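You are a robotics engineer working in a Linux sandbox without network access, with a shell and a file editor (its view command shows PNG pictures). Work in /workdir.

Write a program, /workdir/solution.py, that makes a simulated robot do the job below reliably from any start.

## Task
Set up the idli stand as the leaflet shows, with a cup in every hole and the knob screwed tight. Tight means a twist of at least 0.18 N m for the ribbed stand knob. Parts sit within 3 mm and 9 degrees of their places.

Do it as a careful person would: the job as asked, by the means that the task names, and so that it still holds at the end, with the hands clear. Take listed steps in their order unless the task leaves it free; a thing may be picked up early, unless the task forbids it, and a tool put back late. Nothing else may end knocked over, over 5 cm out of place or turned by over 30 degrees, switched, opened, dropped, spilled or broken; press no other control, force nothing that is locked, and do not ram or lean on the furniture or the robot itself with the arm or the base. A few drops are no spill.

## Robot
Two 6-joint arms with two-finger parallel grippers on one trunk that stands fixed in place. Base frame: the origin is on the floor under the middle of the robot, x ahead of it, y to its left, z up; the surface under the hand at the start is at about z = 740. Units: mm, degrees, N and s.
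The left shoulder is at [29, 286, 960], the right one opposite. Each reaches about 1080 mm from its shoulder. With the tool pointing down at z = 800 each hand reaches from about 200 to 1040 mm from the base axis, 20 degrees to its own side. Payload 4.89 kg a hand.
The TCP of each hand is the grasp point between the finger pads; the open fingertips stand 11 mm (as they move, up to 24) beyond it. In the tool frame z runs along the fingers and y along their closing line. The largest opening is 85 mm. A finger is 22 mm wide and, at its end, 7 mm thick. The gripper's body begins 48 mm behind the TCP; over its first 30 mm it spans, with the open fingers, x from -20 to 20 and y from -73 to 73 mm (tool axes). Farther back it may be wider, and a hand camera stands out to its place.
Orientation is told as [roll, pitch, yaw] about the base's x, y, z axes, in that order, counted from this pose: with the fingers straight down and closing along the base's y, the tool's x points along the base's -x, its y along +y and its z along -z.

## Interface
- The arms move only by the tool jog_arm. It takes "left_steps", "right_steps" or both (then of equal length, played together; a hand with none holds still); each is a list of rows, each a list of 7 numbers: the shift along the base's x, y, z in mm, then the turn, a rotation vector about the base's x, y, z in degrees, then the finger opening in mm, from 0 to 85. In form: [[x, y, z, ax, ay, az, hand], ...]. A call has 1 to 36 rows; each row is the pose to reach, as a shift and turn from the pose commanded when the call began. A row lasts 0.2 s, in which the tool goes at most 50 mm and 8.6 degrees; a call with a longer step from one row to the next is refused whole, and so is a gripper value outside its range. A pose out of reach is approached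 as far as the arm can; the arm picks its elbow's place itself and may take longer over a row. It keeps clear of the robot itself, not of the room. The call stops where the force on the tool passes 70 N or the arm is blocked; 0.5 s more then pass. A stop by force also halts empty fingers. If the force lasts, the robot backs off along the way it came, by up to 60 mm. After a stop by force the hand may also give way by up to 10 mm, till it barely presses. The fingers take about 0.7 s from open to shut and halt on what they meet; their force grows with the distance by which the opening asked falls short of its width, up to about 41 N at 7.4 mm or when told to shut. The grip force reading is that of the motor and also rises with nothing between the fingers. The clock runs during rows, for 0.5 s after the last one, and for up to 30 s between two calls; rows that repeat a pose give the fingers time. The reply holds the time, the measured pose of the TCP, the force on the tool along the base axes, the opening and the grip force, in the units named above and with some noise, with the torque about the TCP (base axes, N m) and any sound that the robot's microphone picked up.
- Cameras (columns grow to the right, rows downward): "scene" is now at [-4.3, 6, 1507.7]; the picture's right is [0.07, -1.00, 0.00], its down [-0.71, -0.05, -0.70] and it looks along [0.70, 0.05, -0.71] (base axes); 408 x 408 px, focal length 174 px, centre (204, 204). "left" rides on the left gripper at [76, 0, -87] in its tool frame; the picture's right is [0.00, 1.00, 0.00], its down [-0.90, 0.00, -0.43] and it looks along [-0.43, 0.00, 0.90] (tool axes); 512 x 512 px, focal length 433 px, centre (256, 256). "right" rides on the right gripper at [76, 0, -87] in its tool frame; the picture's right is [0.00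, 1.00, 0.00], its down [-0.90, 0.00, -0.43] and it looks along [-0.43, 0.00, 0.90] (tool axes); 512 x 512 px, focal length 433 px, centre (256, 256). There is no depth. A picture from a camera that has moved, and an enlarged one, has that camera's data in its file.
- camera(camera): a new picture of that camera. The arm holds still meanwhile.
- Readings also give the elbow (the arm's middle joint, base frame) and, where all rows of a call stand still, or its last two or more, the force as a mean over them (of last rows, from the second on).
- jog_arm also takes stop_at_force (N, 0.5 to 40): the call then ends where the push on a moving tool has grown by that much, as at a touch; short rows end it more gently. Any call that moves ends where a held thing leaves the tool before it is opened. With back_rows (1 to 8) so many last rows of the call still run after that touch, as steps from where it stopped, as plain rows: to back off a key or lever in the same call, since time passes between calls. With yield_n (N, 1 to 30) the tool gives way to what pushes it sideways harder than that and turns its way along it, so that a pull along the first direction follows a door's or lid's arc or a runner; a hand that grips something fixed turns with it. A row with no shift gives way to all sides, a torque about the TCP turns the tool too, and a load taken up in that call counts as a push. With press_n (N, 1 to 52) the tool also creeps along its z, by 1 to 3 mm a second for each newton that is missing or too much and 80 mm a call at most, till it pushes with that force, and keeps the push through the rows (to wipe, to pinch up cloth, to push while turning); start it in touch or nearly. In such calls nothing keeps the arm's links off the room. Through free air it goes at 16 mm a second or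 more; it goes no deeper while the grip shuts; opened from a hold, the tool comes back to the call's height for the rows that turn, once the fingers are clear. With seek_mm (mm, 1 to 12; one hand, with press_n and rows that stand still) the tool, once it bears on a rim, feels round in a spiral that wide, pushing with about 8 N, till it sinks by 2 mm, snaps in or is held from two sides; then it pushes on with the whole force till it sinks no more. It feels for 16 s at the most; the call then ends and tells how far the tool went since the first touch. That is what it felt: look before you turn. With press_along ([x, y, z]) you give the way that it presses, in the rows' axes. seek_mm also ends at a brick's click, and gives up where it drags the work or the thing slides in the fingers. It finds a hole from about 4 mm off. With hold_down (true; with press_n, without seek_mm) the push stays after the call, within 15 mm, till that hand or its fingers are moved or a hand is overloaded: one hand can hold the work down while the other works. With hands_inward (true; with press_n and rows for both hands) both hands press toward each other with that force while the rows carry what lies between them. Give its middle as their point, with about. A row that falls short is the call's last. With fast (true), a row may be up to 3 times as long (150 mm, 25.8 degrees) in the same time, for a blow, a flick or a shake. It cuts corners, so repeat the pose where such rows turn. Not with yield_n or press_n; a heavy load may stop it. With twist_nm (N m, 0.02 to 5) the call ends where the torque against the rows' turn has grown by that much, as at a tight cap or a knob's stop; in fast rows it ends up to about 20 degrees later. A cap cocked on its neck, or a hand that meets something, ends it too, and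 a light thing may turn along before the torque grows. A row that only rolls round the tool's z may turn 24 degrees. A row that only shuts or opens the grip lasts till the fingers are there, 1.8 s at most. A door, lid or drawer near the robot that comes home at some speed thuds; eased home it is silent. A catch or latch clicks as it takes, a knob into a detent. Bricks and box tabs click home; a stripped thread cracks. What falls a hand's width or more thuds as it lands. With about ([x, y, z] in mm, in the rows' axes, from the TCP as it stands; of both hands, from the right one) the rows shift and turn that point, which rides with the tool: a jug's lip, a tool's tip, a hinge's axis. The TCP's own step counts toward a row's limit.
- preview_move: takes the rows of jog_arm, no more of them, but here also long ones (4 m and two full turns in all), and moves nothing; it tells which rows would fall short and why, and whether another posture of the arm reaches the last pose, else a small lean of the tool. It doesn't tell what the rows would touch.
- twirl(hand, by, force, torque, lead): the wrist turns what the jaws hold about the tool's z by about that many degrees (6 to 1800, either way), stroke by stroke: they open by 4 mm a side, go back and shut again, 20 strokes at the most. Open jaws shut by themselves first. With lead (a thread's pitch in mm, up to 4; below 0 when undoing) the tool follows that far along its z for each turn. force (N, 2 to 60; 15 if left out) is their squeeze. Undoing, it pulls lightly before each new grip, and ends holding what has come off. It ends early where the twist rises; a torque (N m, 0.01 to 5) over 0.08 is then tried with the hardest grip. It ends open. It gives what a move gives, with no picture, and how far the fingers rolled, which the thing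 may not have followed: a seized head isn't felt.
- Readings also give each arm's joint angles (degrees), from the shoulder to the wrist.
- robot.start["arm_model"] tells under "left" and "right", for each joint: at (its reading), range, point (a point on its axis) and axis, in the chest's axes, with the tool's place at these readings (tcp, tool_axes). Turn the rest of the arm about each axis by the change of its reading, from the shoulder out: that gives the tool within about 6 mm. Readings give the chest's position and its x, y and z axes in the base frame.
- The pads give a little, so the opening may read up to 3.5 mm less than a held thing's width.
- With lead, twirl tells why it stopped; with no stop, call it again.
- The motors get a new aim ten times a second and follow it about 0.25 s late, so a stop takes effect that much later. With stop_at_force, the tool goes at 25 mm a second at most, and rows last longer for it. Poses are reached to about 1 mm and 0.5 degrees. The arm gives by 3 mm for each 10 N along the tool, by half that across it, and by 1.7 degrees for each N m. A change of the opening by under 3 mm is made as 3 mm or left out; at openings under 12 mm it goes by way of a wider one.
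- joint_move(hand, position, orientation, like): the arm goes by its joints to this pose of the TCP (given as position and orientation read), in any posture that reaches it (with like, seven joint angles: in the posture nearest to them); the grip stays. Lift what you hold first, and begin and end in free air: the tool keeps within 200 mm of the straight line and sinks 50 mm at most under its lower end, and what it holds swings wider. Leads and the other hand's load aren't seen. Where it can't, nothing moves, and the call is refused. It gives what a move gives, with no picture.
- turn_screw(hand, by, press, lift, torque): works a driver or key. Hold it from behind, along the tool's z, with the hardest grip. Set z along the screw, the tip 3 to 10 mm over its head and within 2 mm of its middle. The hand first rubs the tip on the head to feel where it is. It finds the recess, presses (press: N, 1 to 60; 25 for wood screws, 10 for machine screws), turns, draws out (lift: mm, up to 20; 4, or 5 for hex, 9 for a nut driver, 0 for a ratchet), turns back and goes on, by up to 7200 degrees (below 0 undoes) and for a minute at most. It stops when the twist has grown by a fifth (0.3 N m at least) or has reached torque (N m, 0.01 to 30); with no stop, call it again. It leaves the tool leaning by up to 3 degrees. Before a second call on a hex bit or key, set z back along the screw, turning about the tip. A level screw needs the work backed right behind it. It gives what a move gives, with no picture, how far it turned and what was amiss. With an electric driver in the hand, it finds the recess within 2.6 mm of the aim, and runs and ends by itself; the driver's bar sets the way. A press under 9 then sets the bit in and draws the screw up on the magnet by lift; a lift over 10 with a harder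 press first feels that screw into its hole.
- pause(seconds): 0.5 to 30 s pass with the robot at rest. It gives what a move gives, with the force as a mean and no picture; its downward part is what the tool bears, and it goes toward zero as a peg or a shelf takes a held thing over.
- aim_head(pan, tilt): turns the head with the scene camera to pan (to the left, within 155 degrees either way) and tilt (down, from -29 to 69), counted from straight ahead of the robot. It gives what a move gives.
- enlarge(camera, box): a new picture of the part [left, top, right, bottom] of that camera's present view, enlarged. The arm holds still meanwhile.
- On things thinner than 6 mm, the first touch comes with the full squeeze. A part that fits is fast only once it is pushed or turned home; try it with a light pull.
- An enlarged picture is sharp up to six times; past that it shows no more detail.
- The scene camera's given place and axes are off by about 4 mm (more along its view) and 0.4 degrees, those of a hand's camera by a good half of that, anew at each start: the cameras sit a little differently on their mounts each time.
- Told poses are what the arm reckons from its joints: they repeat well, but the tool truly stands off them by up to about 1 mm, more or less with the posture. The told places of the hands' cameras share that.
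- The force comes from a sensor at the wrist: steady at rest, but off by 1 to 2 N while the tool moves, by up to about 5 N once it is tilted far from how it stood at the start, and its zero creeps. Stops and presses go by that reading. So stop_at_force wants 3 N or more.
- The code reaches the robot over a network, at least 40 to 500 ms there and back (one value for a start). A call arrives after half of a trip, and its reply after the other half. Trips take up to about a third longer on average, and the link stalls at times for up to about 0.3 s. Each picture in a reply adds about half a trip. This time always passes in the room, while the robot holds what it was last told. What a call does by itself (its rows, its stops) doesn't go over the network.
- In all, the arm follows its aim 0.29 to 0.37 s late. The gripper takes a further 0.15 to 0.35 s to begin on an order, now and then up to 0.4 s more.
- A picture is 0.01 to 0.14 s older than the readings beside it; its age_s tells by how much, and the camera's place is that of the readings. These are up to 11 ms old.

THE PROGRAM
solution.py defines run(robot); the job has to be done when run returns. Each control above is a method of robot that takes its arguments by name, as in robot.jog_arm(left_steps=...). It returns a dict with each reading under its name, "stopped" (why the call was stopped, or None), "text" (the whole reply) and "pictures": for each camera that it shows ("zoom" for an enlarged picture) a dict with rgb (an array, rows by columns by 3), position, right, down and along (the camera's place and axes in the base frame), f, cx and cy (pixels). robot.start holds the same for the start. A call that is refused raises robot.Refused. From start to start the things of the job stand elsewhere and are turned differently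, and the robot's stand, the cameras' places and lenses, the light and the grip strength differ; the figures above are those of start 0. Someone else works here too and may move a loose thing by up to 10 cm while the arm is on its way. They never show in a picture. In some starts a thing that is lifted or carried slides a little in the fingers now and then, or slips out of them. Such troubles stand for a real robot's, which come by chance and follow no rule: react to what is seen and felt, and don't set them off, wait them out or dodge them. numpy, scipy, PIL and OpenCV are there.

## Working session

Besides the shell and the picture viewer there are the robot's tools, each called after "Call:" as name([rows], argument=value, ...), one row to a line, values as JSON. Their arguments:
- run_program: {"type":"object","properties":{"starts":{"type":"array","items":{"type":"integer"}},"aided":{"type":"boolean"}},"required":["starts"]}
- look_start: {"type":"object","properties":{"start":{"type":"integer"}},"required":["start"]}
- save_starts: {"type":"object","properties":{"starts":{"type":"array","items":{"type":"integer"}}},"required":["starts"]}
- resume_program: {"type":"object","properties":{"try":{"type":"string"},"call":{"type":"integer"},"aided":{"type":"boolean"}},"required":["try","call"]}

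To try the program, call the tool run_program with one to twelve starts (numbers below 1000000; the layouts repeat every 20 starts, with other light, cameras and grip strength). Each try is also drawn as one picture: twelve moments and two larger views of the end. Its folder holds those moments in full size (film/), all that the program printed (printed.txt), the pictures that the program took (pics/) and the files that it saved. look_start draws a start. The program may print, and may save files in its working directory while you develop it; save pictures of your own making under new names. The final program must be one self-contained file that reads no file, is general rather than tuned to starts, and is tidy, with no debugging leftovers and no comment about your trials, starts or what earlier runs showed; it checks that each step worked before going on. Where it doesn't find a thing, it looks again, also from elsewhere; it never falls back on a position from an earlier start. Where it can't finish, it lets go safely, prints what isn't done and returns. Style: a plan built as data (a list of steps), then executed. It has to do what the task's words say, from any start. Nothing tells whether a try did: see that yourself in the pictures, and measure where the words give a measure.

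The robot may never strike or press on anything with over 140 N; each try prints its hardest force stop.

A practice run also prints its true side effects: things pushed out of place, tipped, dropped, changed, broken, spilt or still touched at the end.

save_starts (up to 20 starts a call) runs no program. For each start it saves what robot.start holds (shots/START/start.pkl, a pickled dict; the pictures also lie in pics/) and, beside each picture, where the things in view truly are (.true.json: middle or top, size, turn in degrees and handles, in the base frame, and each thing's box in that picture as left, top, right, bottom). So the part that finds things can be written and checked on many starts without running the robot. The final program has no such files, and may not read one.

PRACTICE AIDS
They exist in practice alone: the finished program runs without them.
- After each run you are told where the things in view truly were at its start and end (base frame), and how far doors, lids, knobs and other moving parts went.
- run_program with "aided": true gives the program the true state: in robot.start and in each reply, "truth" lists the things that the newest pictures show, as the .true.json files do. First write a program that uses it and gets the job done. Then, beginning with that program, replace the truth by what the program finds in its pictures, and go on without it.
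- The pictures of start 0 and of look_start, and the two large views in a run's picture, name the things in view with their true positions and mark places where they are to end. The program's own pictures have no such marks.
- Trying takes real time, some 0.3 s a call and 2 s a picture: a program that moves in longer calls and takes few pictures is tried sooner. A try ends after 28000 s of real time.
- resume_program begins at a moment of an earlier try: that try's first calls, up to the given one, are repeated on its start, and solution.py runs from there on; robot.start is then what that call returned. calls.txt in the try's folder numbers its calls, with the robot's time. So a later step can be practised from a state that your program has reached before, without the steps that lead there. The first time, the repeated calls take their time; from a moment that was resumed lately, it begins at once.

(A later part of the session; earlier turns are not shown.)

View /workdir/view/m0.jpg

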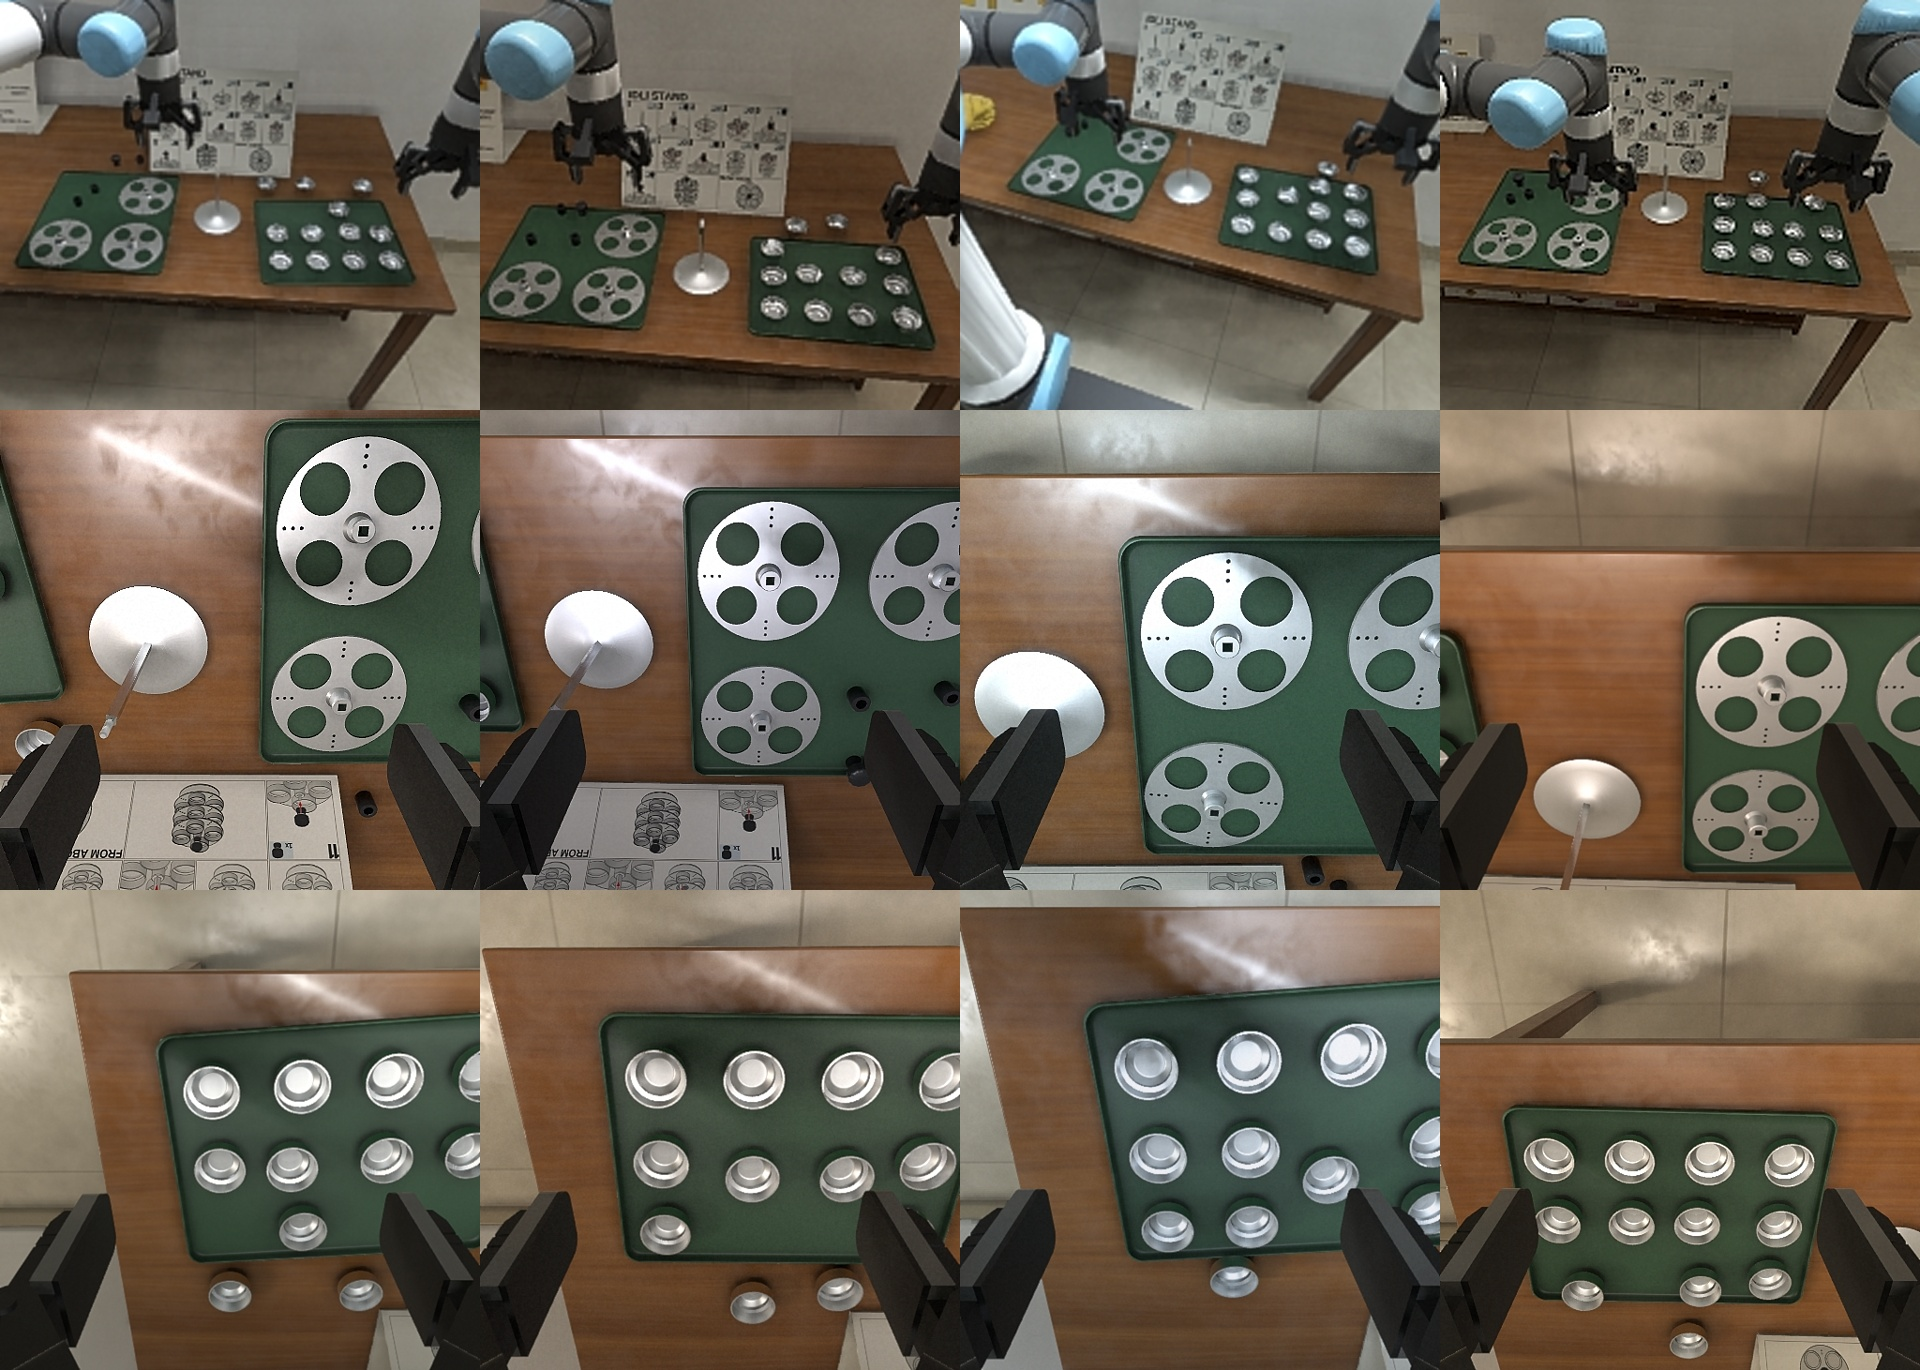

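```bash
cd /workdir; python3 -c "
import cv2, numpy as np
rows=[]
for a in range(0,20,4):
    ims=[]
    for s in range(a,a+4):
        im=cv2.imread(f'shots/{s}/pics/000_scene.png')
        im=im[100:290,80:340]
        ims.append(cv2.resize(im,(494,361),interpolation=cv2.INTER_CUBIC))
    rows.append(np.hstack(ims))
cv2.imwrite(f'view/all.jpg',np.vstack(rows))
import json
for s in range(20):
    d=json.load(open(f'shots/{s}/pics/000_scene.true.json'))
    print('---',s)
    from collections import Counter
    print(Counter(t['name'] for t in d['things']))
    for t in d['things']:
        if t['name']!='idli cup': print('  ',t['name'],t['centre'],t['size'],t['yaw'],t['tilt'],t['foot_top_z'], {k:v for k,v in t.items() if k not in ['name','centre','size','yaw','tilt','foot_top_z','box']})
    c=np.array([t['centre'] for t in d['things'] if t['name']=='idli cup'])
    print('   cups',c.min(0),c.max(0), set(t['tilt'] for t in d['things']))
"
cat > solution.py <<'E'
import numpy as np
def run(robot):
    r=robot.jog_arm(left_steps=[[-10*i,25*i,0,0,0,0,85] for i in range(1,9)])
    print(r['text'])
    print(r['pictures'].keys())
    r=robot.aim_head(pan=3,tilt=36)
    print(r['text'])
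    r=robot.enlarge(camera='scene',box=[150,150,260,260])
    print(r['text'])
    print({k:v for k,v in r['pictures']['zoom'].items() if k!='rgb'}, r['pictures']['zoom']['rgb'].shape)
    r=robot.enlarge(camera='scene',box=[170,165,238,233])
    print({k:v for k,v in r['pictures']['zoom'].items() if k!='rgb'}, r['pictures']['zoom']['rgb'].shape)
E
```

```text
--- 0
Counter({'idli cup': 10, 'four-hole steamer plate': 3, 'black spacer': 2, 'idli stand foot': 1})
   idli stand foot [735.0, 50.0, 821.0] [124.0, 124.0, 163.0] -12.0 0 [740.0, 903.0] {}
   black spacer [810.0, 405.0, 756.0] [23.0, 23.0, 24.0] 90.0 0 [744.0, 768.0] {}
   four-hole steamer plate [618.0, 440.0, 755.0] [152.0, 152.0, 22.0] -90.0 0 [744.0, 766.0] {}
   four-hole steamer plate [618.0, 256.0, 755.0] [152.0, 152.0, 22.0] -90.0 0 [744.0, 766.0] {}
   black spacer [956.0, 305.0, 752.0] [23.0, 23.0, 24.0] 63.0 0 [740.0, 764.0] {}
   four-hole steamer plate [802.0, 256.0, 755.0] [152.0, 152.0, 22.0] -90.0 0 [744.0, 766.0] {}
   cups [ 577. -368.  753.] [863. -82. 757.] {0}
--- 1
Counter({'idli cup': 10, 'four-hole steamer plate': 3, 'black spacer': 2, 'idli stand foot': 1})
   idli stand foot [700.0, 60.0, 821.0] [124.0, 124.0, 163.0] 39.0 0 [740.0, 903.0] {}
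   four-hole steamer plate [621.0, 435.0, 755.0] [152.0, 152.0, 22.0] -90.0 0 [744.0, 766.0] {}
   black spacer [769.0, 366.0, 756.0] [23.0, 23.0, 24.0] 66.0 0 [744.0, 768.0] {}
   four-hole steamer plate [621.0, 251.0, 755.0] [152.0, 152.0, 22.0] -90.0 0 [744.0, 766.0] {}
   black spacer [761.0, 471.0, 756.0] [23.0, 23.0, 24.0] 73.0 0 [744.0, 768.0] {}
   four-hole steamer plate [805.0, 251.0, 755.0] [152.0, 152.0, 22.0] -90.0 0 [744.0, 766.0] {}
   cups [ 593. -355.  753.] [857. -96. 757.] {0}
--- 2
Counter({'idli cup': 11, 'four-hole steamer plate': 3, 'idli stand foot': 1, 'black spacer': 1})
   idli stand foot [697.0, 223.0, 821.0] [124.0, 124.0, 163.0] -83.0 0 [740.0, 903.0] {}
   four-hole steamer plate [621.0, 585.0, 755.0] [152.0, 152.0, 22.0] -90.0 0 [744.0, 766.0] {}
   black spacer [921.0, 511.0, 752.0] [23.0, 23.0, 24.0] -151.0 0 [740.0, 764.0] {}
   four-hole steamer plate [621.0, 401.0, 755.0] [152.0, 152.0, 22.0] -90.0 0 [744.0, 766.0] {}
   four-hole steamer plate [812.0, 392.0, 755.0] [152.0, 152.0, 22.0] -6.0 0 [744.0, 766.0] {}
   cups [ 593. -201.  755.] [853.  77. 757.] {0, 6}
--- 3
Counter({'idli cup': 12, 'four-hole steamer plate': 3, 'idli stand foot': 1})
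   idli stand foot [828.0, 52.0, 821.0] [124.0, 124.0, 163.0] -107.0 0 [740.0, 903.0] {}
   four-hole steamer plate [671.0, 435.0, 755.0] [152.0, 152.0, 22.0] -90.0 0 [744.0, 766.0] {}
   four-hole steamer plate [671.0, 251.0, 755.0] [152.0, 152.0, 22.0] -90.0 0 [744.0, 766.0] {}
   four-hole steamer plate [855.0, 251.0, 755.0] [152.0, 152.0, 22.0] -90.0 0 [744.0, 766.0] {}
   cups [ 656. -360.  753.] [ 955. -100.  757.] {0}
--- 4
Counter({'idli cup': 9, 'black spacer': 3, 'four-hole steamer plate': 3, 'idli stand foot': 1})
   idli stand foot [623.0, 114.0, 821.0] [124.0, 124.0, 163.0] 174.0 0 [740.0, 903.0] {}
   black spacer [649.0, 501.0, 756.0] [23.0, 23.0, 24.0] -49.0 0 [744.0, 768.0] {}
   four-hole steamer plate [521.0, 485.0, 755.0] [152.0, 152.0, 22.0] -90.0 0 [744.0, 766.0] {}
   black spacer [691.0, 443.0, 756.0] [23.0, 23.0, 24.0] 91.0 0 [744.0, 768.0] {}
   four-hole steamer plate [521.0, 301.0, 755.0] [152.0, 152.0, 22.0] -90.0 0 [744.0, 766.0] {}
   black spacer [833.0, 476.0, 752.0] [23.0, 23.0, 24.0] -169.0 0 [740.0, 764.0] {}
   four-hole steamer plate [705.0, 301.0, 755.0] [152.0, 152.0, 22.0] -90.0 0 [744.0, 766.0] {}
   cups [ 470. -309.  753.] [763. -41. 757.] {0}
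--- 5
Counter({'idli cup': 9, 'black spacer': 3, 'four-hole steamer plate': 3, 'idli stand foot': 1})
   idli stand foot [623.0, 102.0, 821.0] [124.0, 124.0, 163.0] -13.0 0 [740.0, 903.0] {}
   black spacer [878.0, 472.0, 752.0] [23.0, 23.0, 24.0] -120.0 0 [740.0, 764.0] {}
   four-hole steamer plate [500.0, 486.0, 755.0] [152.0, 152.0, 22.0] -90.0 0 [744.0, 766.0] {}
   black spacer [838.0, 410.0, 752.0] [23.0, 23.0, 24.0] -64.0 0 [740.0, 764.0] {}
   four-hole steamer plate [498.0, 302.0, 755.0] [152.0, 152.0, 22.0] -90.0 0 [744.0, 766.0] {}
   black spacer [679.0, 428.0, 756.0] [23.0, 23.0, 24.0] -77.0 0 [744.0, 768.0] {}
   four-hole steamer plate [682.0, 300.0, 755.0] [152.0, 152.0, 22.0] -90.0 0 [744.0, 766.0] {}
   cups [ 477. -298.  753.] [780. -39. 757.] {0}
--- 6
Counter({'idli cup': 10, 'four-hole steamer plate': 3, 'black spacer': 2, 'idli stand foot': 1})
   idli stand foot [804.0, 172.0, 821.0] [124.0, 124.0, 163.0] 76.0 0 [740.0, 903.0] {}
   black spacer [928.0, 491.0, 756.0] [23.0, 23.0, 24.0] -159.0 0 [744.0, 768.0] {}
   four-hole steamer plate [671.0, 535.0, 755.0] [152.0, 152.0, 22.0] -90.0 0 [744.0, 766.0] {}
   black spacer [810.0, 531.0, 756.0] [23.0, 23.0, 24.0] -168.0 0 [744.0, 768.0] {}
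   four-hole steamer plate [671.0, 351.0, 755.0] [152.0, 152.0, 22.0] -90.0 0 [744.0, 766.0] {}
   four-hole steamer plate [855.0, 351.0, 755.0] [152.0, 152.0, 22.0] -90.0 0 [744.0, 766.0] {}
   cups [ 622. -237.  753.] [965.  27. 757.] {0}
--- 7
Counter({'idli cup': 10, 'four-hole steamer plate': 3, 'black spacer': 2, 'idli stand foot': 1})
   idli stand foot [768.0, 55.0, 821.0] [124.0, 124.0, 163.0] -87.0 0 [740.0, 903.0] {}
   black spacer [1004.0, 362.0, 752.0] [23.0, 23.0, 24.0] 93.0 0 [740.0, 764.0] {}
   four-hole steamer plate [671.0, 435.0, 755.0] [152.0, 152.0, 22.0] -90.0 0 [744.0, 766.0] {}
   four-hole steamer plate [671.0, 251.0, 755.0] [152.0, 152.0, 22.0] -90.0 0 [744.0, 766.0] {}
   black spacer [846.0, 392.0, 756.0] [23.0, 23.0, 24.0] -14.0 0 [744.0, 768.0] {}
   four-hole steamer plate [855.0, 251.0, 755.0] [152.0, 152.0, 22.0] -90.0 0 [744.0, 766.0] {}
   cups [ 644. -363.  753.] [ 903. -102.  757.] {0}
--- 8
Counter({'idli cup': 11, 'four-hole steamer plate': 3, 'idli stand foot': 1, 'black spacer': 1})
   idli stand foot [827.0, 61.0, 821.0] [124.0, 124.0, 163.0] 129.0 0 [740.0, 903.0] {}
   black spacer [799.0, 426.0, 756.0] [23.0, 23.0, 24.0] -110.0 0 [744.0, 768.0] {}
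   four-hole steamer plate [671.0, 435.0, 755.0] [152.0, 152.0, 22.0] -90.0 0 [744.0, 766.0] {}
   four-hole steamer plate [671.0, 251.0, 755.0] [152.0, 152.0, 22.0] -90.0 0 [744.0, 766.0] {}
   four-hole steamer plate [855.0, 251.0, 755.0] [152.0, 152.0, 22.0] -90.0 0 [744.0, 766.0] {}
   cups [ 633. -362.  753.] [916. -88. 757.] {0}
--- 9
Counter({'idli cup': 11, 'four-hole steamer plate': 3, 'idli stand foot': 1, 'black spacer': 1})
   idli stand foot [799.0, 70.0, 821.0] [124.0, 124.0, 163.0] -89.0 0 [740.0, 903.0] {}
   four-hole steamer plate [667.0, 429.0, 755.0] [152.0, 152.0, 22.0] -89.0 0 [744.0, 766.0] {}
   four-hole steamer plate [669.0, 245.0, 755.0] [152.0, 152.0, 22.0] -89.0 0 [744.0, 766.0] {}
   black spacer [970.0, 336.0, 752.0] [23.0, 23.0, 24.0] 10.0 0 [740.0, 764.0] {}
   four-hole steamer plate [853.0, 247.0, 755.0] [152.0, 152.0, 22.0] -89.0 0 [744.0, 766.0] {}
   cups [ 652. -356.  753.] [931. -98. 757.] {0, 6}
--- 10
Counter({'idli cup': 10, 'four-hole steamer plate': 3, 'black spacer': 2, 'idli stand foot': 1})
   idli stand foot [751.0, 108.0, 821.0] [124.0, 124.0, 163.0] -172.0 0 [740.0, 903.0] {}
   black spacer [758.0, 518.0, 756.0] [23.0, 23.0, 24.0] -90.0 0 [744.0, 768.0] {}
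   four-hole steamer plate [621.0, 485.0, 755.0] [152.0, 152.0, 22.0] -90.0 0 [744.0, 766.0] {}
   four-hole steamer plate [621.0, 301.0, 755.0] [152.0, 152.0, 22.0] -90.0 0 [744.0, 766.0] {}
   black spacer [970.0, 395.0, 752.0] [23.0, 23.0, 24.0] 148.0 0 [740.0, 764.0] {}
   four-hole steamer plate [805.0, 301.0, 755.0] [152.0, 152.0, 22.0] -90.0 0 [744.0, 766.0] {}
   cups [ 602. -306.  757.] [773. -27. 757.] {0}
--- 11
Counter({'idli cup': 9, 'black spacer': 3, 'four-hole steamer plate': 3, 'idli stand foot': 1})
   idli stand foot [667.0, 200.0, 821.0] [124.0, 124.0, 163.0] -91.0 0 [740.0, 903.0] {}
   black spacer [703.0, 619.0, 756.0] [23.0, 23.0, 24.0] -93.0 0 [744.0, 768.0] {}
   four-hole steamer plate [564.0, 594.0, 755.0] [152.0, 152.0, 22.0] -93.0 0 [744.0, 766.0] {}
   black spacer [718.0, 526.0, 756.0] [23.0, 23.0, 24.0] -175.0 0 [744.0, 768.0] {}
   four-hole steamer plate [554.0, 411.0, 755.0] [152.0, 152.0, 22.0] -93.0 0 [744.0, 766.0] {}
   black spacer [880.0, 560.0, 752.0] [23.0, 23.0, 24.0] 127.0 0 [740.0, 764.0] {}
   four-hole steamer plate [737.0, 400.0, 755.0] [152.0, 152.0, 22.0] -93.0 0 [744.0, 766.0] {}
   cups [ 519. -199.  753.] [861.  74. 757.] {0}
--- 12
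Counter({'idli cup': 9, 'black spacer': 3, 'four-hole steamer plate': 3, 'idli stand foot': 1})
   idli stand foot [793.0, 174.0, 821.0] [124.0, 124.0, 163.0] -171.0 0 [740.0, 903.0] {}
   black spacer [915.0, 529.0, 756.0] [23.0, 23.0, 24.0] 105.0 0 [744.0, 768.0] {}
   four-hole steamer plate [668.0, 545.0, 755.0] [152.0, 152.0, 22.0] -91.0 0 [744.0, 766.0] {}
   black spacer [843.0, 510.0, 756.0] [23.0, 23.0, 24.0] -137.0 0 [744.0, 768.0] {}
   four-hole steamer plate [665.0, 361.0, 755.0] [152.0, 152.0, 22.0] -91.0 0 [744.0, 766.0] {}
   black spacer [889.0, 486.0, 756.0] [23.0, 23.0, 24.0] 55.0 0 [744.0, 768.0] {}
   four-hole steamer plate [849.0, 357.0, 755.0] [152.0, 152.0, 22.0] -91.0 0 [744.0, 766.0] {}
   cups [ 623. -252.  753.] [911.  38. 757.] {0}
--- 13
Counter({'idli cup': 9, 'black spacer': 3, 'four-hole steamer plate': 3, 'idli stand foot': 1})
   idli stand foot [681.0, 169.0, 821.0] [124.0, 124.0, 163.0] -98.0 0 [740.0, 903.0] {}
   black spacer [785.0, 572.0, 756.0] [23.0, 23.0, 24.0] -168.0 0 [744.0, 768.0] {}
   four-hole steamer plate [621.0, 535.0, 755.0] [152.0, 152.0, 22.0] -90.0 0 [744.0, 766.0] {}
   black spacer [939.0, 388.0, 752.0] [23.0, 23.0, 24.0] 92.0 0 [740.0, 764.0] {}
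   four-hole steamer plate [621.0, 351.0, 755.0] [152.0, 152.0, 22.0] -90.0 0 [744.0, 766.0] {}
   black spacer [808.0, 469.0, 756.0] [23.0, 23.0, 24.0] -111.0 0 [744.0, 768.0] {}
   four-hole steamer plate [805.0, 351.0, 755.0] [152.0, 152.0, 22.0] -90.0 0 [744.0, 766.0] {}
   cups [ 602. -256.  757.] [797.  16. 757.] {0}
--- 14
Counter({'idli cup': 12, 'four-hole steamer plate': 3, 'idli stand foot': 1})
   idli stand foot [697.0, 79.0, 821.0] [124.0, 124.0, 163.0] -92.0 0 [740.0, 903.0] {}
   four-hole steamer plate [571.0, 435.0, 755.0] [152.0, 152.0, 22.0] -90.0 0 [744.0, 766.0] {}
   four-hole steamer plate [571.0, 251.0, 755.0] [152.0, 152.0, 22.0] -90.0 0 [744.0, 766.0] {}
   four-hole steamer plate [755.0, 251.0, 755.0] [152.0, 152.0, 22.0] -90.0 0 [744.0, 766.0] {}
   cups [ 537. -344.  753.] [816. -79. 757.] {0}
--- 15
Counter({'idli cup': 9, 'black spacer': 3, 'four-hole steamer plate': 3, 'idli stand foot': 1})
   idli stand foot [834.0, 95.0, 821.0] [124.0, 124.0, 163.0] 165.0 0 [740.0, 903.0] {}
   black spacer [1023.0, 430.0, 752.0] [23.0, 23.0, 24.0] -74.0 0 [740.0, 764.0] {}
   four-hole steamer plate [660.0, 487.0, 755.0] [152.0, 152.0, 22.0] -92.0 0 [744.0, 766.0] {}
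   black spacer [995.0, 339.0, 752.0] [23.0, 23.0, 24.0] 119.0 0 [740.0, 764.0] {}
   four-hole steamer plate [653.0, 303.0, 755.0] [152.0, 152.0, 22.0] -92.0 0 [744.0, 766.0] {}
   black spacer [814.0, 445.0, 756.0] [23.0, 23.0, 24.0] -75.0 0 [744.0, 768.0] {}
   four-hole steamer plate [837.0, 296.0, 755.0] [152.0, 152.0, 22.0] -92.0 0 [744.0, 766.0] {}
   cups [ 652. -306.  757.] [824. -48. 757.] {0}
--- 16
Counter({'idli cup': 11, 'four-hole steamer plate': 3, 'idli stand foot': 1, 'black spacer': 1})
   idli stand foot [731.0, 222.0, 821.0] [124.0, 124.0, 163.0] -29.0 0 [740.0, 903.0] {}
   four-hole steamer plate [589.0, 608.0, 755.0] [152.0, 152.0, 22.0] 9.0 0 [744.0, 766.0] {}
   black spacer [765.0, 531.0, 756.0] [23.0, 23.0, 24.0] 103.0 0 [744.0, 768.0] {}
   four-hole steamer plate [565.0, 418.0, 755.0] [152.0, 152.0, 22.0] -88.0 0 [744.0, 766.0] {}
   four-hole steamer plate [749.0, 426.0, 755.0] [152.0, 152.0, 22.0] -88.0 0 [744.0, 766.0] {}
   cups [ 552. -206.  753.] [842.  52. 757.] {0}
--- 17
Counter({'idli cup': 10, 'four-hole steamer plate': 3, 'black spacer': 2, 'idli stand foot': 1})
   idli stand foot [718.0, 58.0, 821.0] [124.0, 124.0, 163.0] -7.0 0 [740.0, 903.0] {}
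   four-hole steamer plate [621.0, 435.0, 755.0] [152.0, 152.0, 22.0] -90.0 0 [744.0, 766.0] {}
   black spacer [809.0, 390.0, 756.0] [23.0, 23.0, 24.0] 149.0 0 [744.0, 768.0] {}
   four-hole steamer plate [621.0, 251.0, 755.0] [152.0, 152.0, 22.0] -90.0 0 [744.0, 766.0] {}
   black spacer [860.0, 422.0, 756.0] [23.0, 23.0, 24.0] -67.0 0 [744.0, 768.0] {}
   four-hole steamer plate [805.0, 251.0, 755.0] [152.0, 152.0, 22.0] -90.0 0 [744.0, 766.0] {}
   cups [ 601. -357.  753.] [865. -99. 757.] {0}
--- 18
Counter({'idli cup': 10, 'four-hole steamer plate': 3, 'black spacer': 2, 'idli stand foot': 1})
   idli stand foot [674.0, 106.0, 821.0] [124.0, 124.0, 163.0] -154.0 0 [740.0, 903.0] {}
   black spacer [925.0, 374.0, 752.0] [23.0, 23.0, 24.0] 43.0 0 [740.0, 764.0] {}
   four-hole steamer plate [571.0, 485.0, 755.0] [152.0, 152.0, 22.0] -90.0 0 [744.0, 766.0] {}
   four-hole steamer plate [571.0, 301.0, 755.0] [152.0, 152.0, 22.0] -90.0 0 [744.0, 766.0] {}
   black spacer [722.0, 407.0, 756.0] [23.0, 23.0, 24.0] -124.0 0 [744.0, 768.0] {}
   four-hole steamer plate [755.0, 301.0, 755.0] [152.0, 152.0, 22.0] -90.0 0 [744.0, 766.0] {}
   cups [ 552. -306.  753.] [829. -32. 757.] {0}
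--- 19
Counter({'idli cup': 9, 'black spacer': 3, 'four-hole steamer plate': 3, 'idli stand foot': 1})
   idli stand foot [697.0, 105.0, 821.0] [124.0, 124.0, 163.0] 172.0 0 [740.0, 903.0] {}
   black spacer [701.0, 458.0, 756.0] [23.0, 23.0, 24.0] -158.0 0 [744.0, 768.0] {}
   four-hole steamer plate [565.0, 487.0, 755.0] [152.0, 152.0, 22.0] -91.0 0 [744.0, 766.0] {}
   black spacer [777.0, 443.0, 756.0] [23.0, 23.0, 24.0] 0.0 0 [744.0, 768.0] {}
   four-hole steamer plate [562.0, 303.0, 755.0] [152.0, 152.0, 22.0] -91.0 0 [744.0, 766.0] {}
   black spacer [912.0, 426.0, 752.0] [23.0, 23.0, 24.0] 134.0 0 [740.0, 764.0] {}
   four-hole steamer plate [746.0, 300.0, 755.0] [152.0, 152.0, 22.0] -91.0 0 [744.0, 766.0] {}
   cups [ 552. -306.  753.] [817. -48. 757.] {0}
```

View /workdir/view/all.jpg

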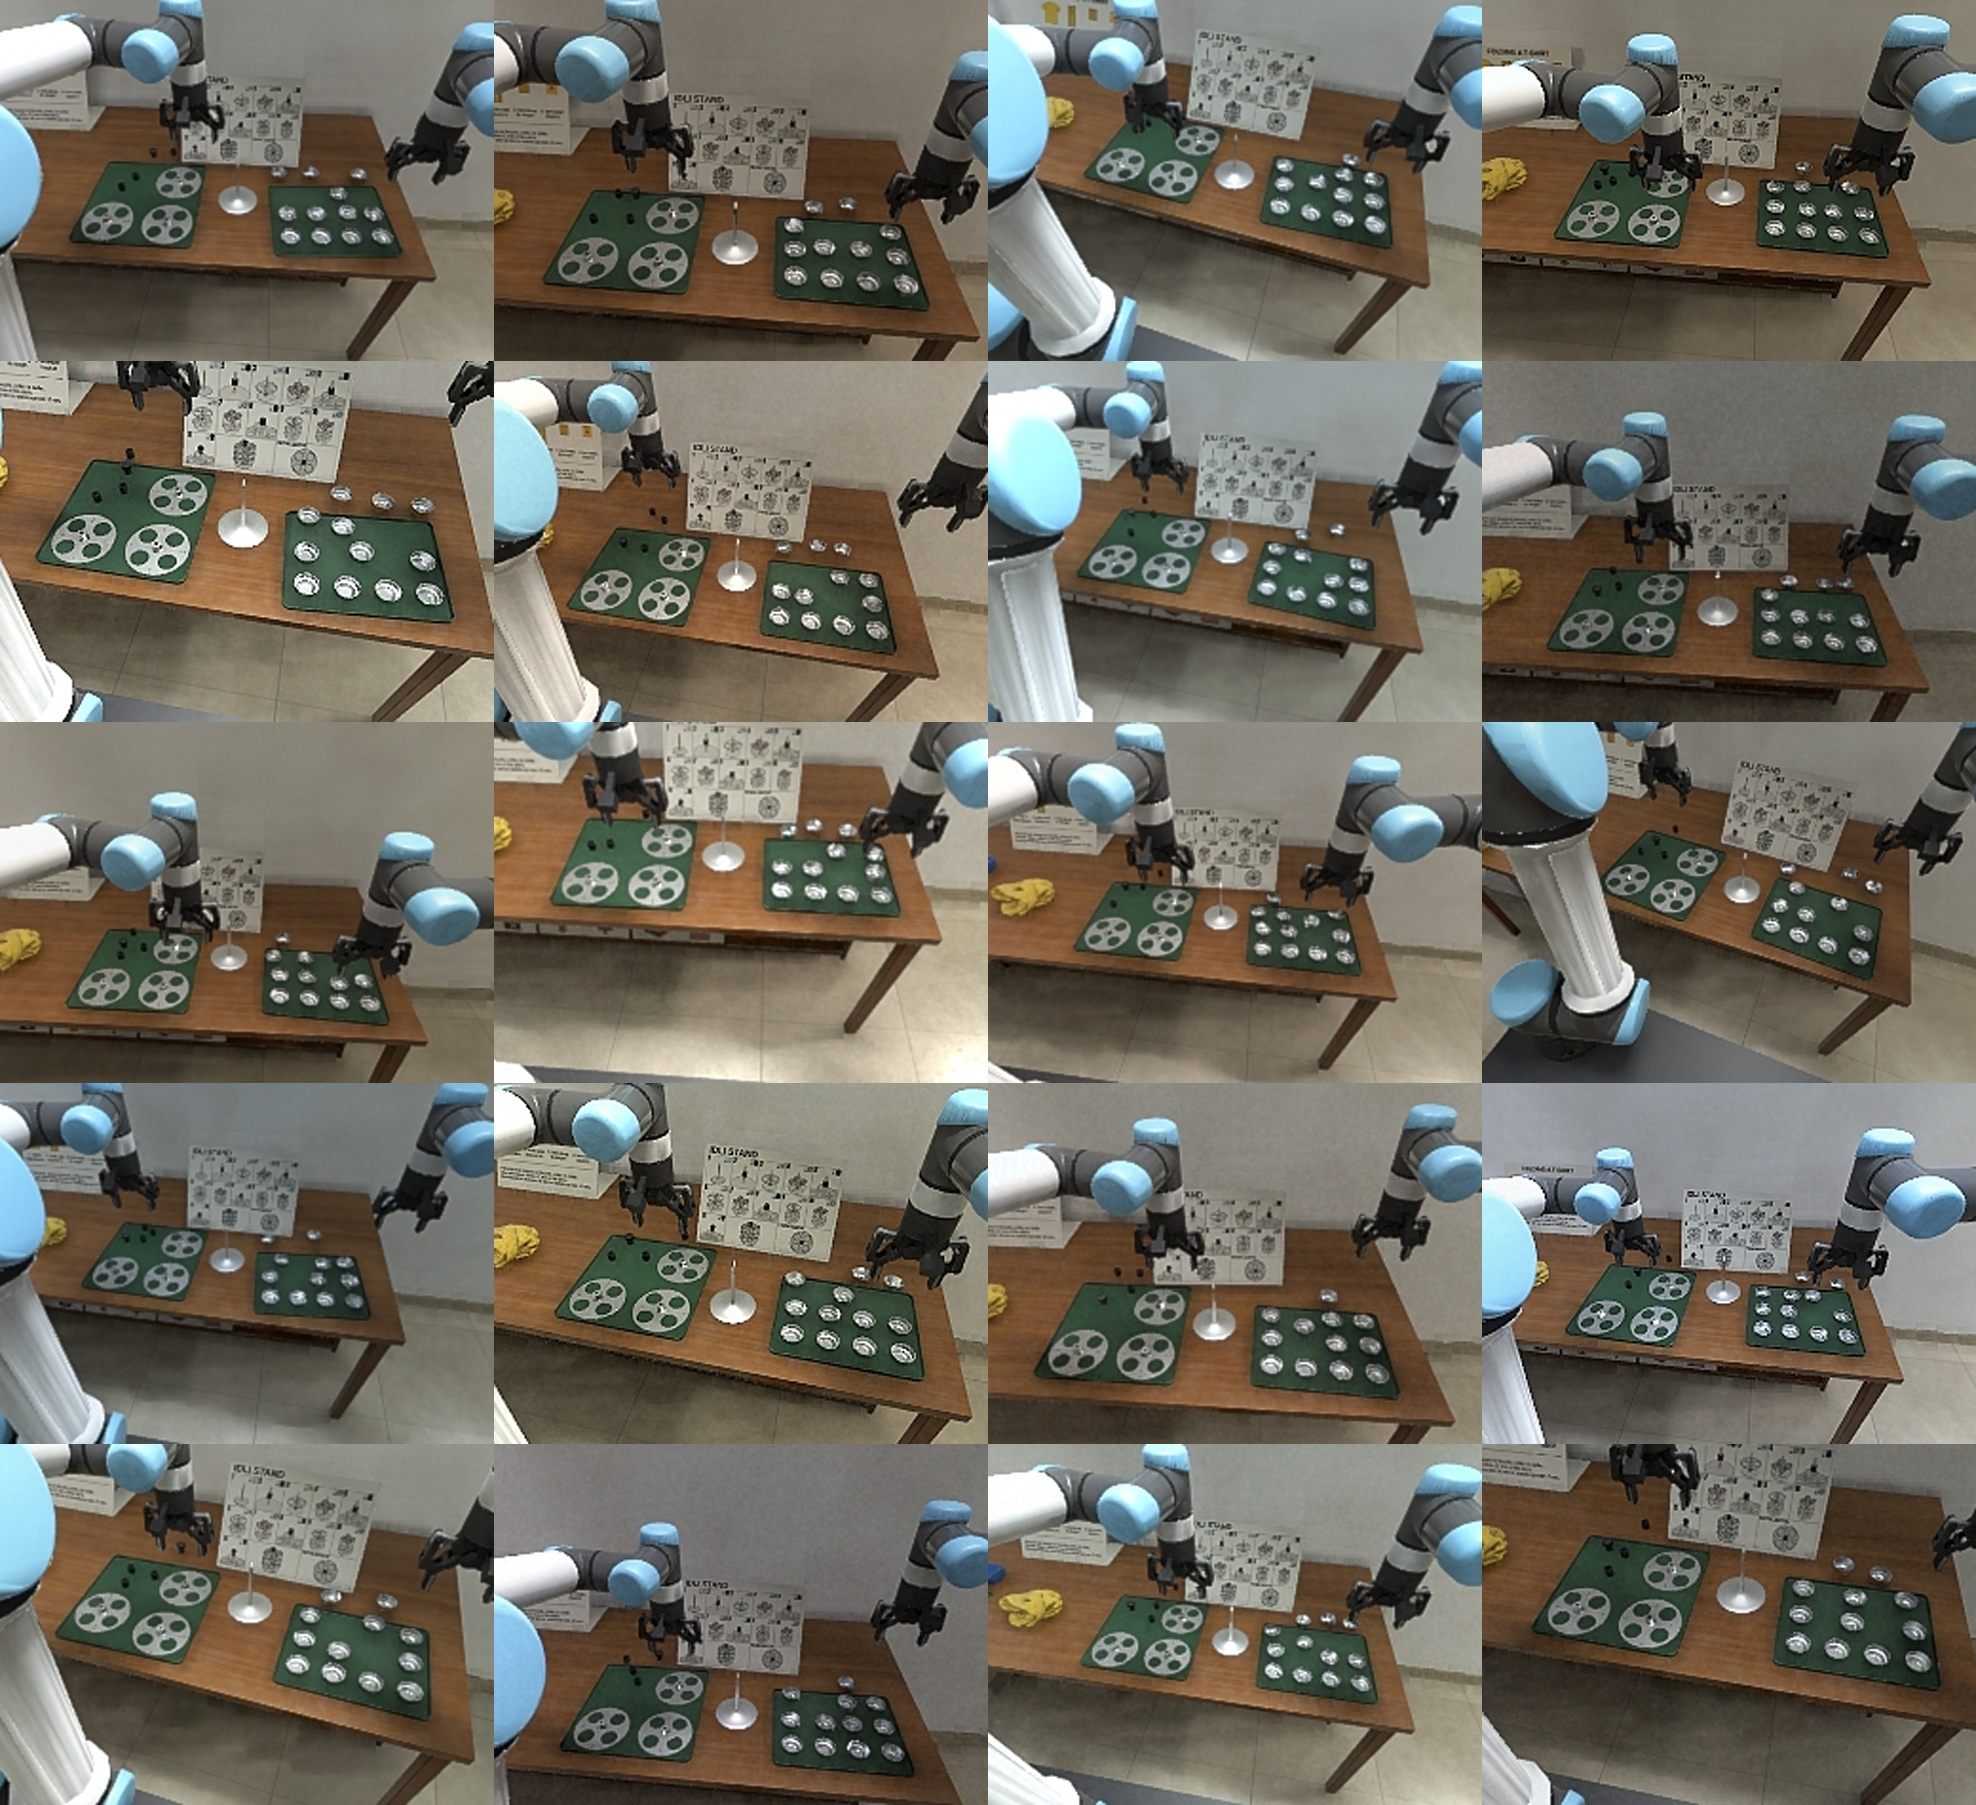

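Call:
run_program(starts=[0])

```text
start 0: the program ran to its end; ended at 6 s after 4 calls; force stops 0; side effects: none; picture: runs/003_start0/film.png
truly, at the start (base frame, mm): idli stand foot middle [735.0, 50.0, 821.0], turned -12.0 degrees; black spacer middle [810.0, 405.0, 756.0], turned 90.0 degrees; four-hole steamer plate middle [618.0, 440.0, 755.0], turned -90.0 degrees; idli cup middle [577.0, -111.0, 757.0], turned -86.0 degrees; idli cup middle [583.0, -197.0, 757.0], turned -86.0 degrees; idli cup middle [589.0, -282.0, 757.0], turned -86.0 degrees; idli cup middle [594.0, -368.0, 757.0], turned -86.0 degrees; four-hole steamer plate middle [618.0, 256.0, 755.0], turned -90.0 degrees; idli cup middle [663.0, -105.0, 757.0], turned -86.0 degrees; idli cup middle [669.0, -191.0, 757.0], turned -86.0 degrees; idli cup middle [863.0, -192.0, 753.0], turned -153.0 degrees; idli cup middle [680.0, -363.0, 757.0], turned -86.0 degrees; black spacer middle [956.0, 305.0, 752.0], turned 63.0 degrees; four-hole steamer plate middle [802.0, 256.0, 755.0], turned -90.0 degrees; idli cup middle [855.0, -82.0, 753.0], turned 56.0 degrees; idli cup middle [679.0, -287.0, 757.0], turned 43.0 degrees
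truly, at the end (base frame, mm): idli stand foot middle [735.0, 50.0, 821.0], turned -12.0 degrees; black spacer middle [810.0, 405.0, 756.0], turned 90.0 degrees; four-hole steamer plate middle [618.0, 440.0, 755.0], turned -90.0 degrees; idli cup middle [577.0, -111.0, 757.0], turned -86.0 degrees; idli cup middle [583.0, -197.0, 757.0], turned -86.0 degrees; idli cup middle [589.0, -282.0, 757.0], turned -86.0 degrees; idli cup middle [594.0, -368.0, 757.0], turned -86.0 degrees; four-hole steamer plate middle [618.0, 256.0, 755.0], turned -90.0 degrees; idli cup middle [663.0, -105.0, 757.0], turned -86.0 degrees; idli cup middle [669.0, -191.0, 757.0], turned -86.0 degrees; idli cup middle [863.0, -192.0, 753.0], turned -153.0 degrees; idli cup middle [680.0, -363.0, 757.0], turned -86.0 degrees; black spacer middle [956.0, 305.0, 752.0], turned 63.0 degrees; four-hole steamer plate middle [802.0, 256.0, 755.0], turned -90.0 degrees; idli cup middle [855.0, -82.0, 753.0], turned 56.0 degrees; idli cup middle [679.0, -287.0, 757.0], turned 43.0 degrees
time_s: 2.5
left_position: [555.6, 347.5, 1051.4]
left_orientation: [-0.2, -0.2, 0.0]
left_force: [0.5, -0.3, 0.3]
left_moment: [0.07, 0.07, -0.01]
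left_width: 85.1
left_grip_force: 0.1
left_joint angles: [-7.3, 0.1, 0.0, 103.4, 103.6, 89.8, -7.3]
left_elbow: [62.0, 412.9, 1384.9]
right_position: [539.8, -338.6, 1038.8]
right_orientation: [0.0, 0.0, 0.0]
right_force: [-0.3, 0.1, -0.1]
right_moment: [-0.01, -0.03, -0.01]
right_width: 85.1
right_grip_force: 0.2
right_joint angles: [-6.4, -1.4, 0.0, 106.8, 105.4, 90.0, -6.4]
right_elbow: [51.1, -412.2, 1385.0]
left joints allow a turn about the tool's z of: [160.0, -180.0]
chest position: [-0.2, -0.0, 959.8]
chest axes: [[1.0, 0.0001, 0.0001], [-0.0001, 1.0, 0.0], [-0.0001, 0.0, 1.0]]
head pan, tilt: [4.2, 45.3]
dict_keys([])
time_s: 4.0
left_position: [555.7, 347.4, 1051.5]
left_orientation: [-0.1, -0.1, 0.0]
left_force: [0.1, -0.2, -0.3]
left_moment: [0.07, 0.02, -0.01]
left_width: 85.1
left_grip_force: 0.1
left_joint angles: [-7.2, 0.1, 0.0, 103.4, 103.6, 89.9, -7.2]
left_elbow: [62.0, 412.9, 1384.9]
right_position: [539.8, -338.7, 1038.7]
right_orientation: [0.0, 0.0, 0.0]
right_force: [0.0, -0.2, 0.0]
right_moment: [0.04, 0.01, -0.01]
right_width: 85.1
right_grip_force: 0.1
right_joint angles: [-6.4, -1.4, 0.0, 106.8, 105.4, 90.0, -6.4]
right_elbow: [51.1, -412.2, 1385.0]
chest position: [-0.1, -0.0, 959.8]
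chest axes: [[1.0, 0.0, 0.0], [0.0, 1.0, 0.0], [0.0, 0.0, 1.0]]
head pan, tilt: [3.0, 36.0]
3.71 times; it has an f, cx and cy of its own
{'position': array([   2.4,    4.7, 1521.6]), 'right': array([ 0.0527, -0.9986,  0.    ]), 'down': array([-0.5864, -0.0309, -0.8094]), 'along': array([ 0.8083,  0.0427, -0.5872]), 'f': 643.5, 'cx': 200.3, 'cy': 200.3, 'age_s': 0.017} (408, 408, 3)
{'position': array([   2.4,    4.7, 1521.6]), 'right': array([ 0.0527, -0.9986,  0.    ]), 'down': array([-0.5864, -0.0309, -0.8094]), 'along': array([ 0.8083,  0.0427, -0.5872]), 'f': 1040.9, 'cx': 204.0, 'cy': 234.0, 'age_s': 0.04} (408, 408, 3)
```

```bash
cd /workdir; ls -R runs/003_start0; cat runs/003_start0/calls.txt; python3 -c "
import cv2,glob
f=sorted(glob.glob('runs/003_start0/pics/*.png'))
print(f)
im=cv2.imread(f[-1]); cv2.imwrite('view/a.png',cv2.resize(im,None,fx=3,fy=3,interpolation=cv2.INTER_CUBIC))"
```

```text
runs/003_start0:
calls.txt
film
film.png
pics
printed.txt
solution.py

runs/003_start0/film:
00_0s.png
01_0s.png
02_0s.png
03_5s.png
04_5s.png
05_5s.png
06_5s.png
07_5s.png
08_5s.png
09_6s.png
10_6s.png
11_6s.png

runs/003_start0/pics:
000_left.json
000_left.png
000_right.json
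000_right.png
000_scene.json
000_scene.png
003_zoom.json
003_zoom.png
004_zoom.json
004_zoom.png
1 2.5 s jog_arm
2 4.0 s aim_head
3 4.5 s enlarge
4 5.1 s enlarge
['runs/003_start0/pics/000_left.png', 'runs/003_start0/pics/000_right.png', 'runs/003_start0/pics/000_scene.png', 'runs/003_start0/pics/003_zoom.png', 'runs/003_start0/pics/004_zoom.png']
```

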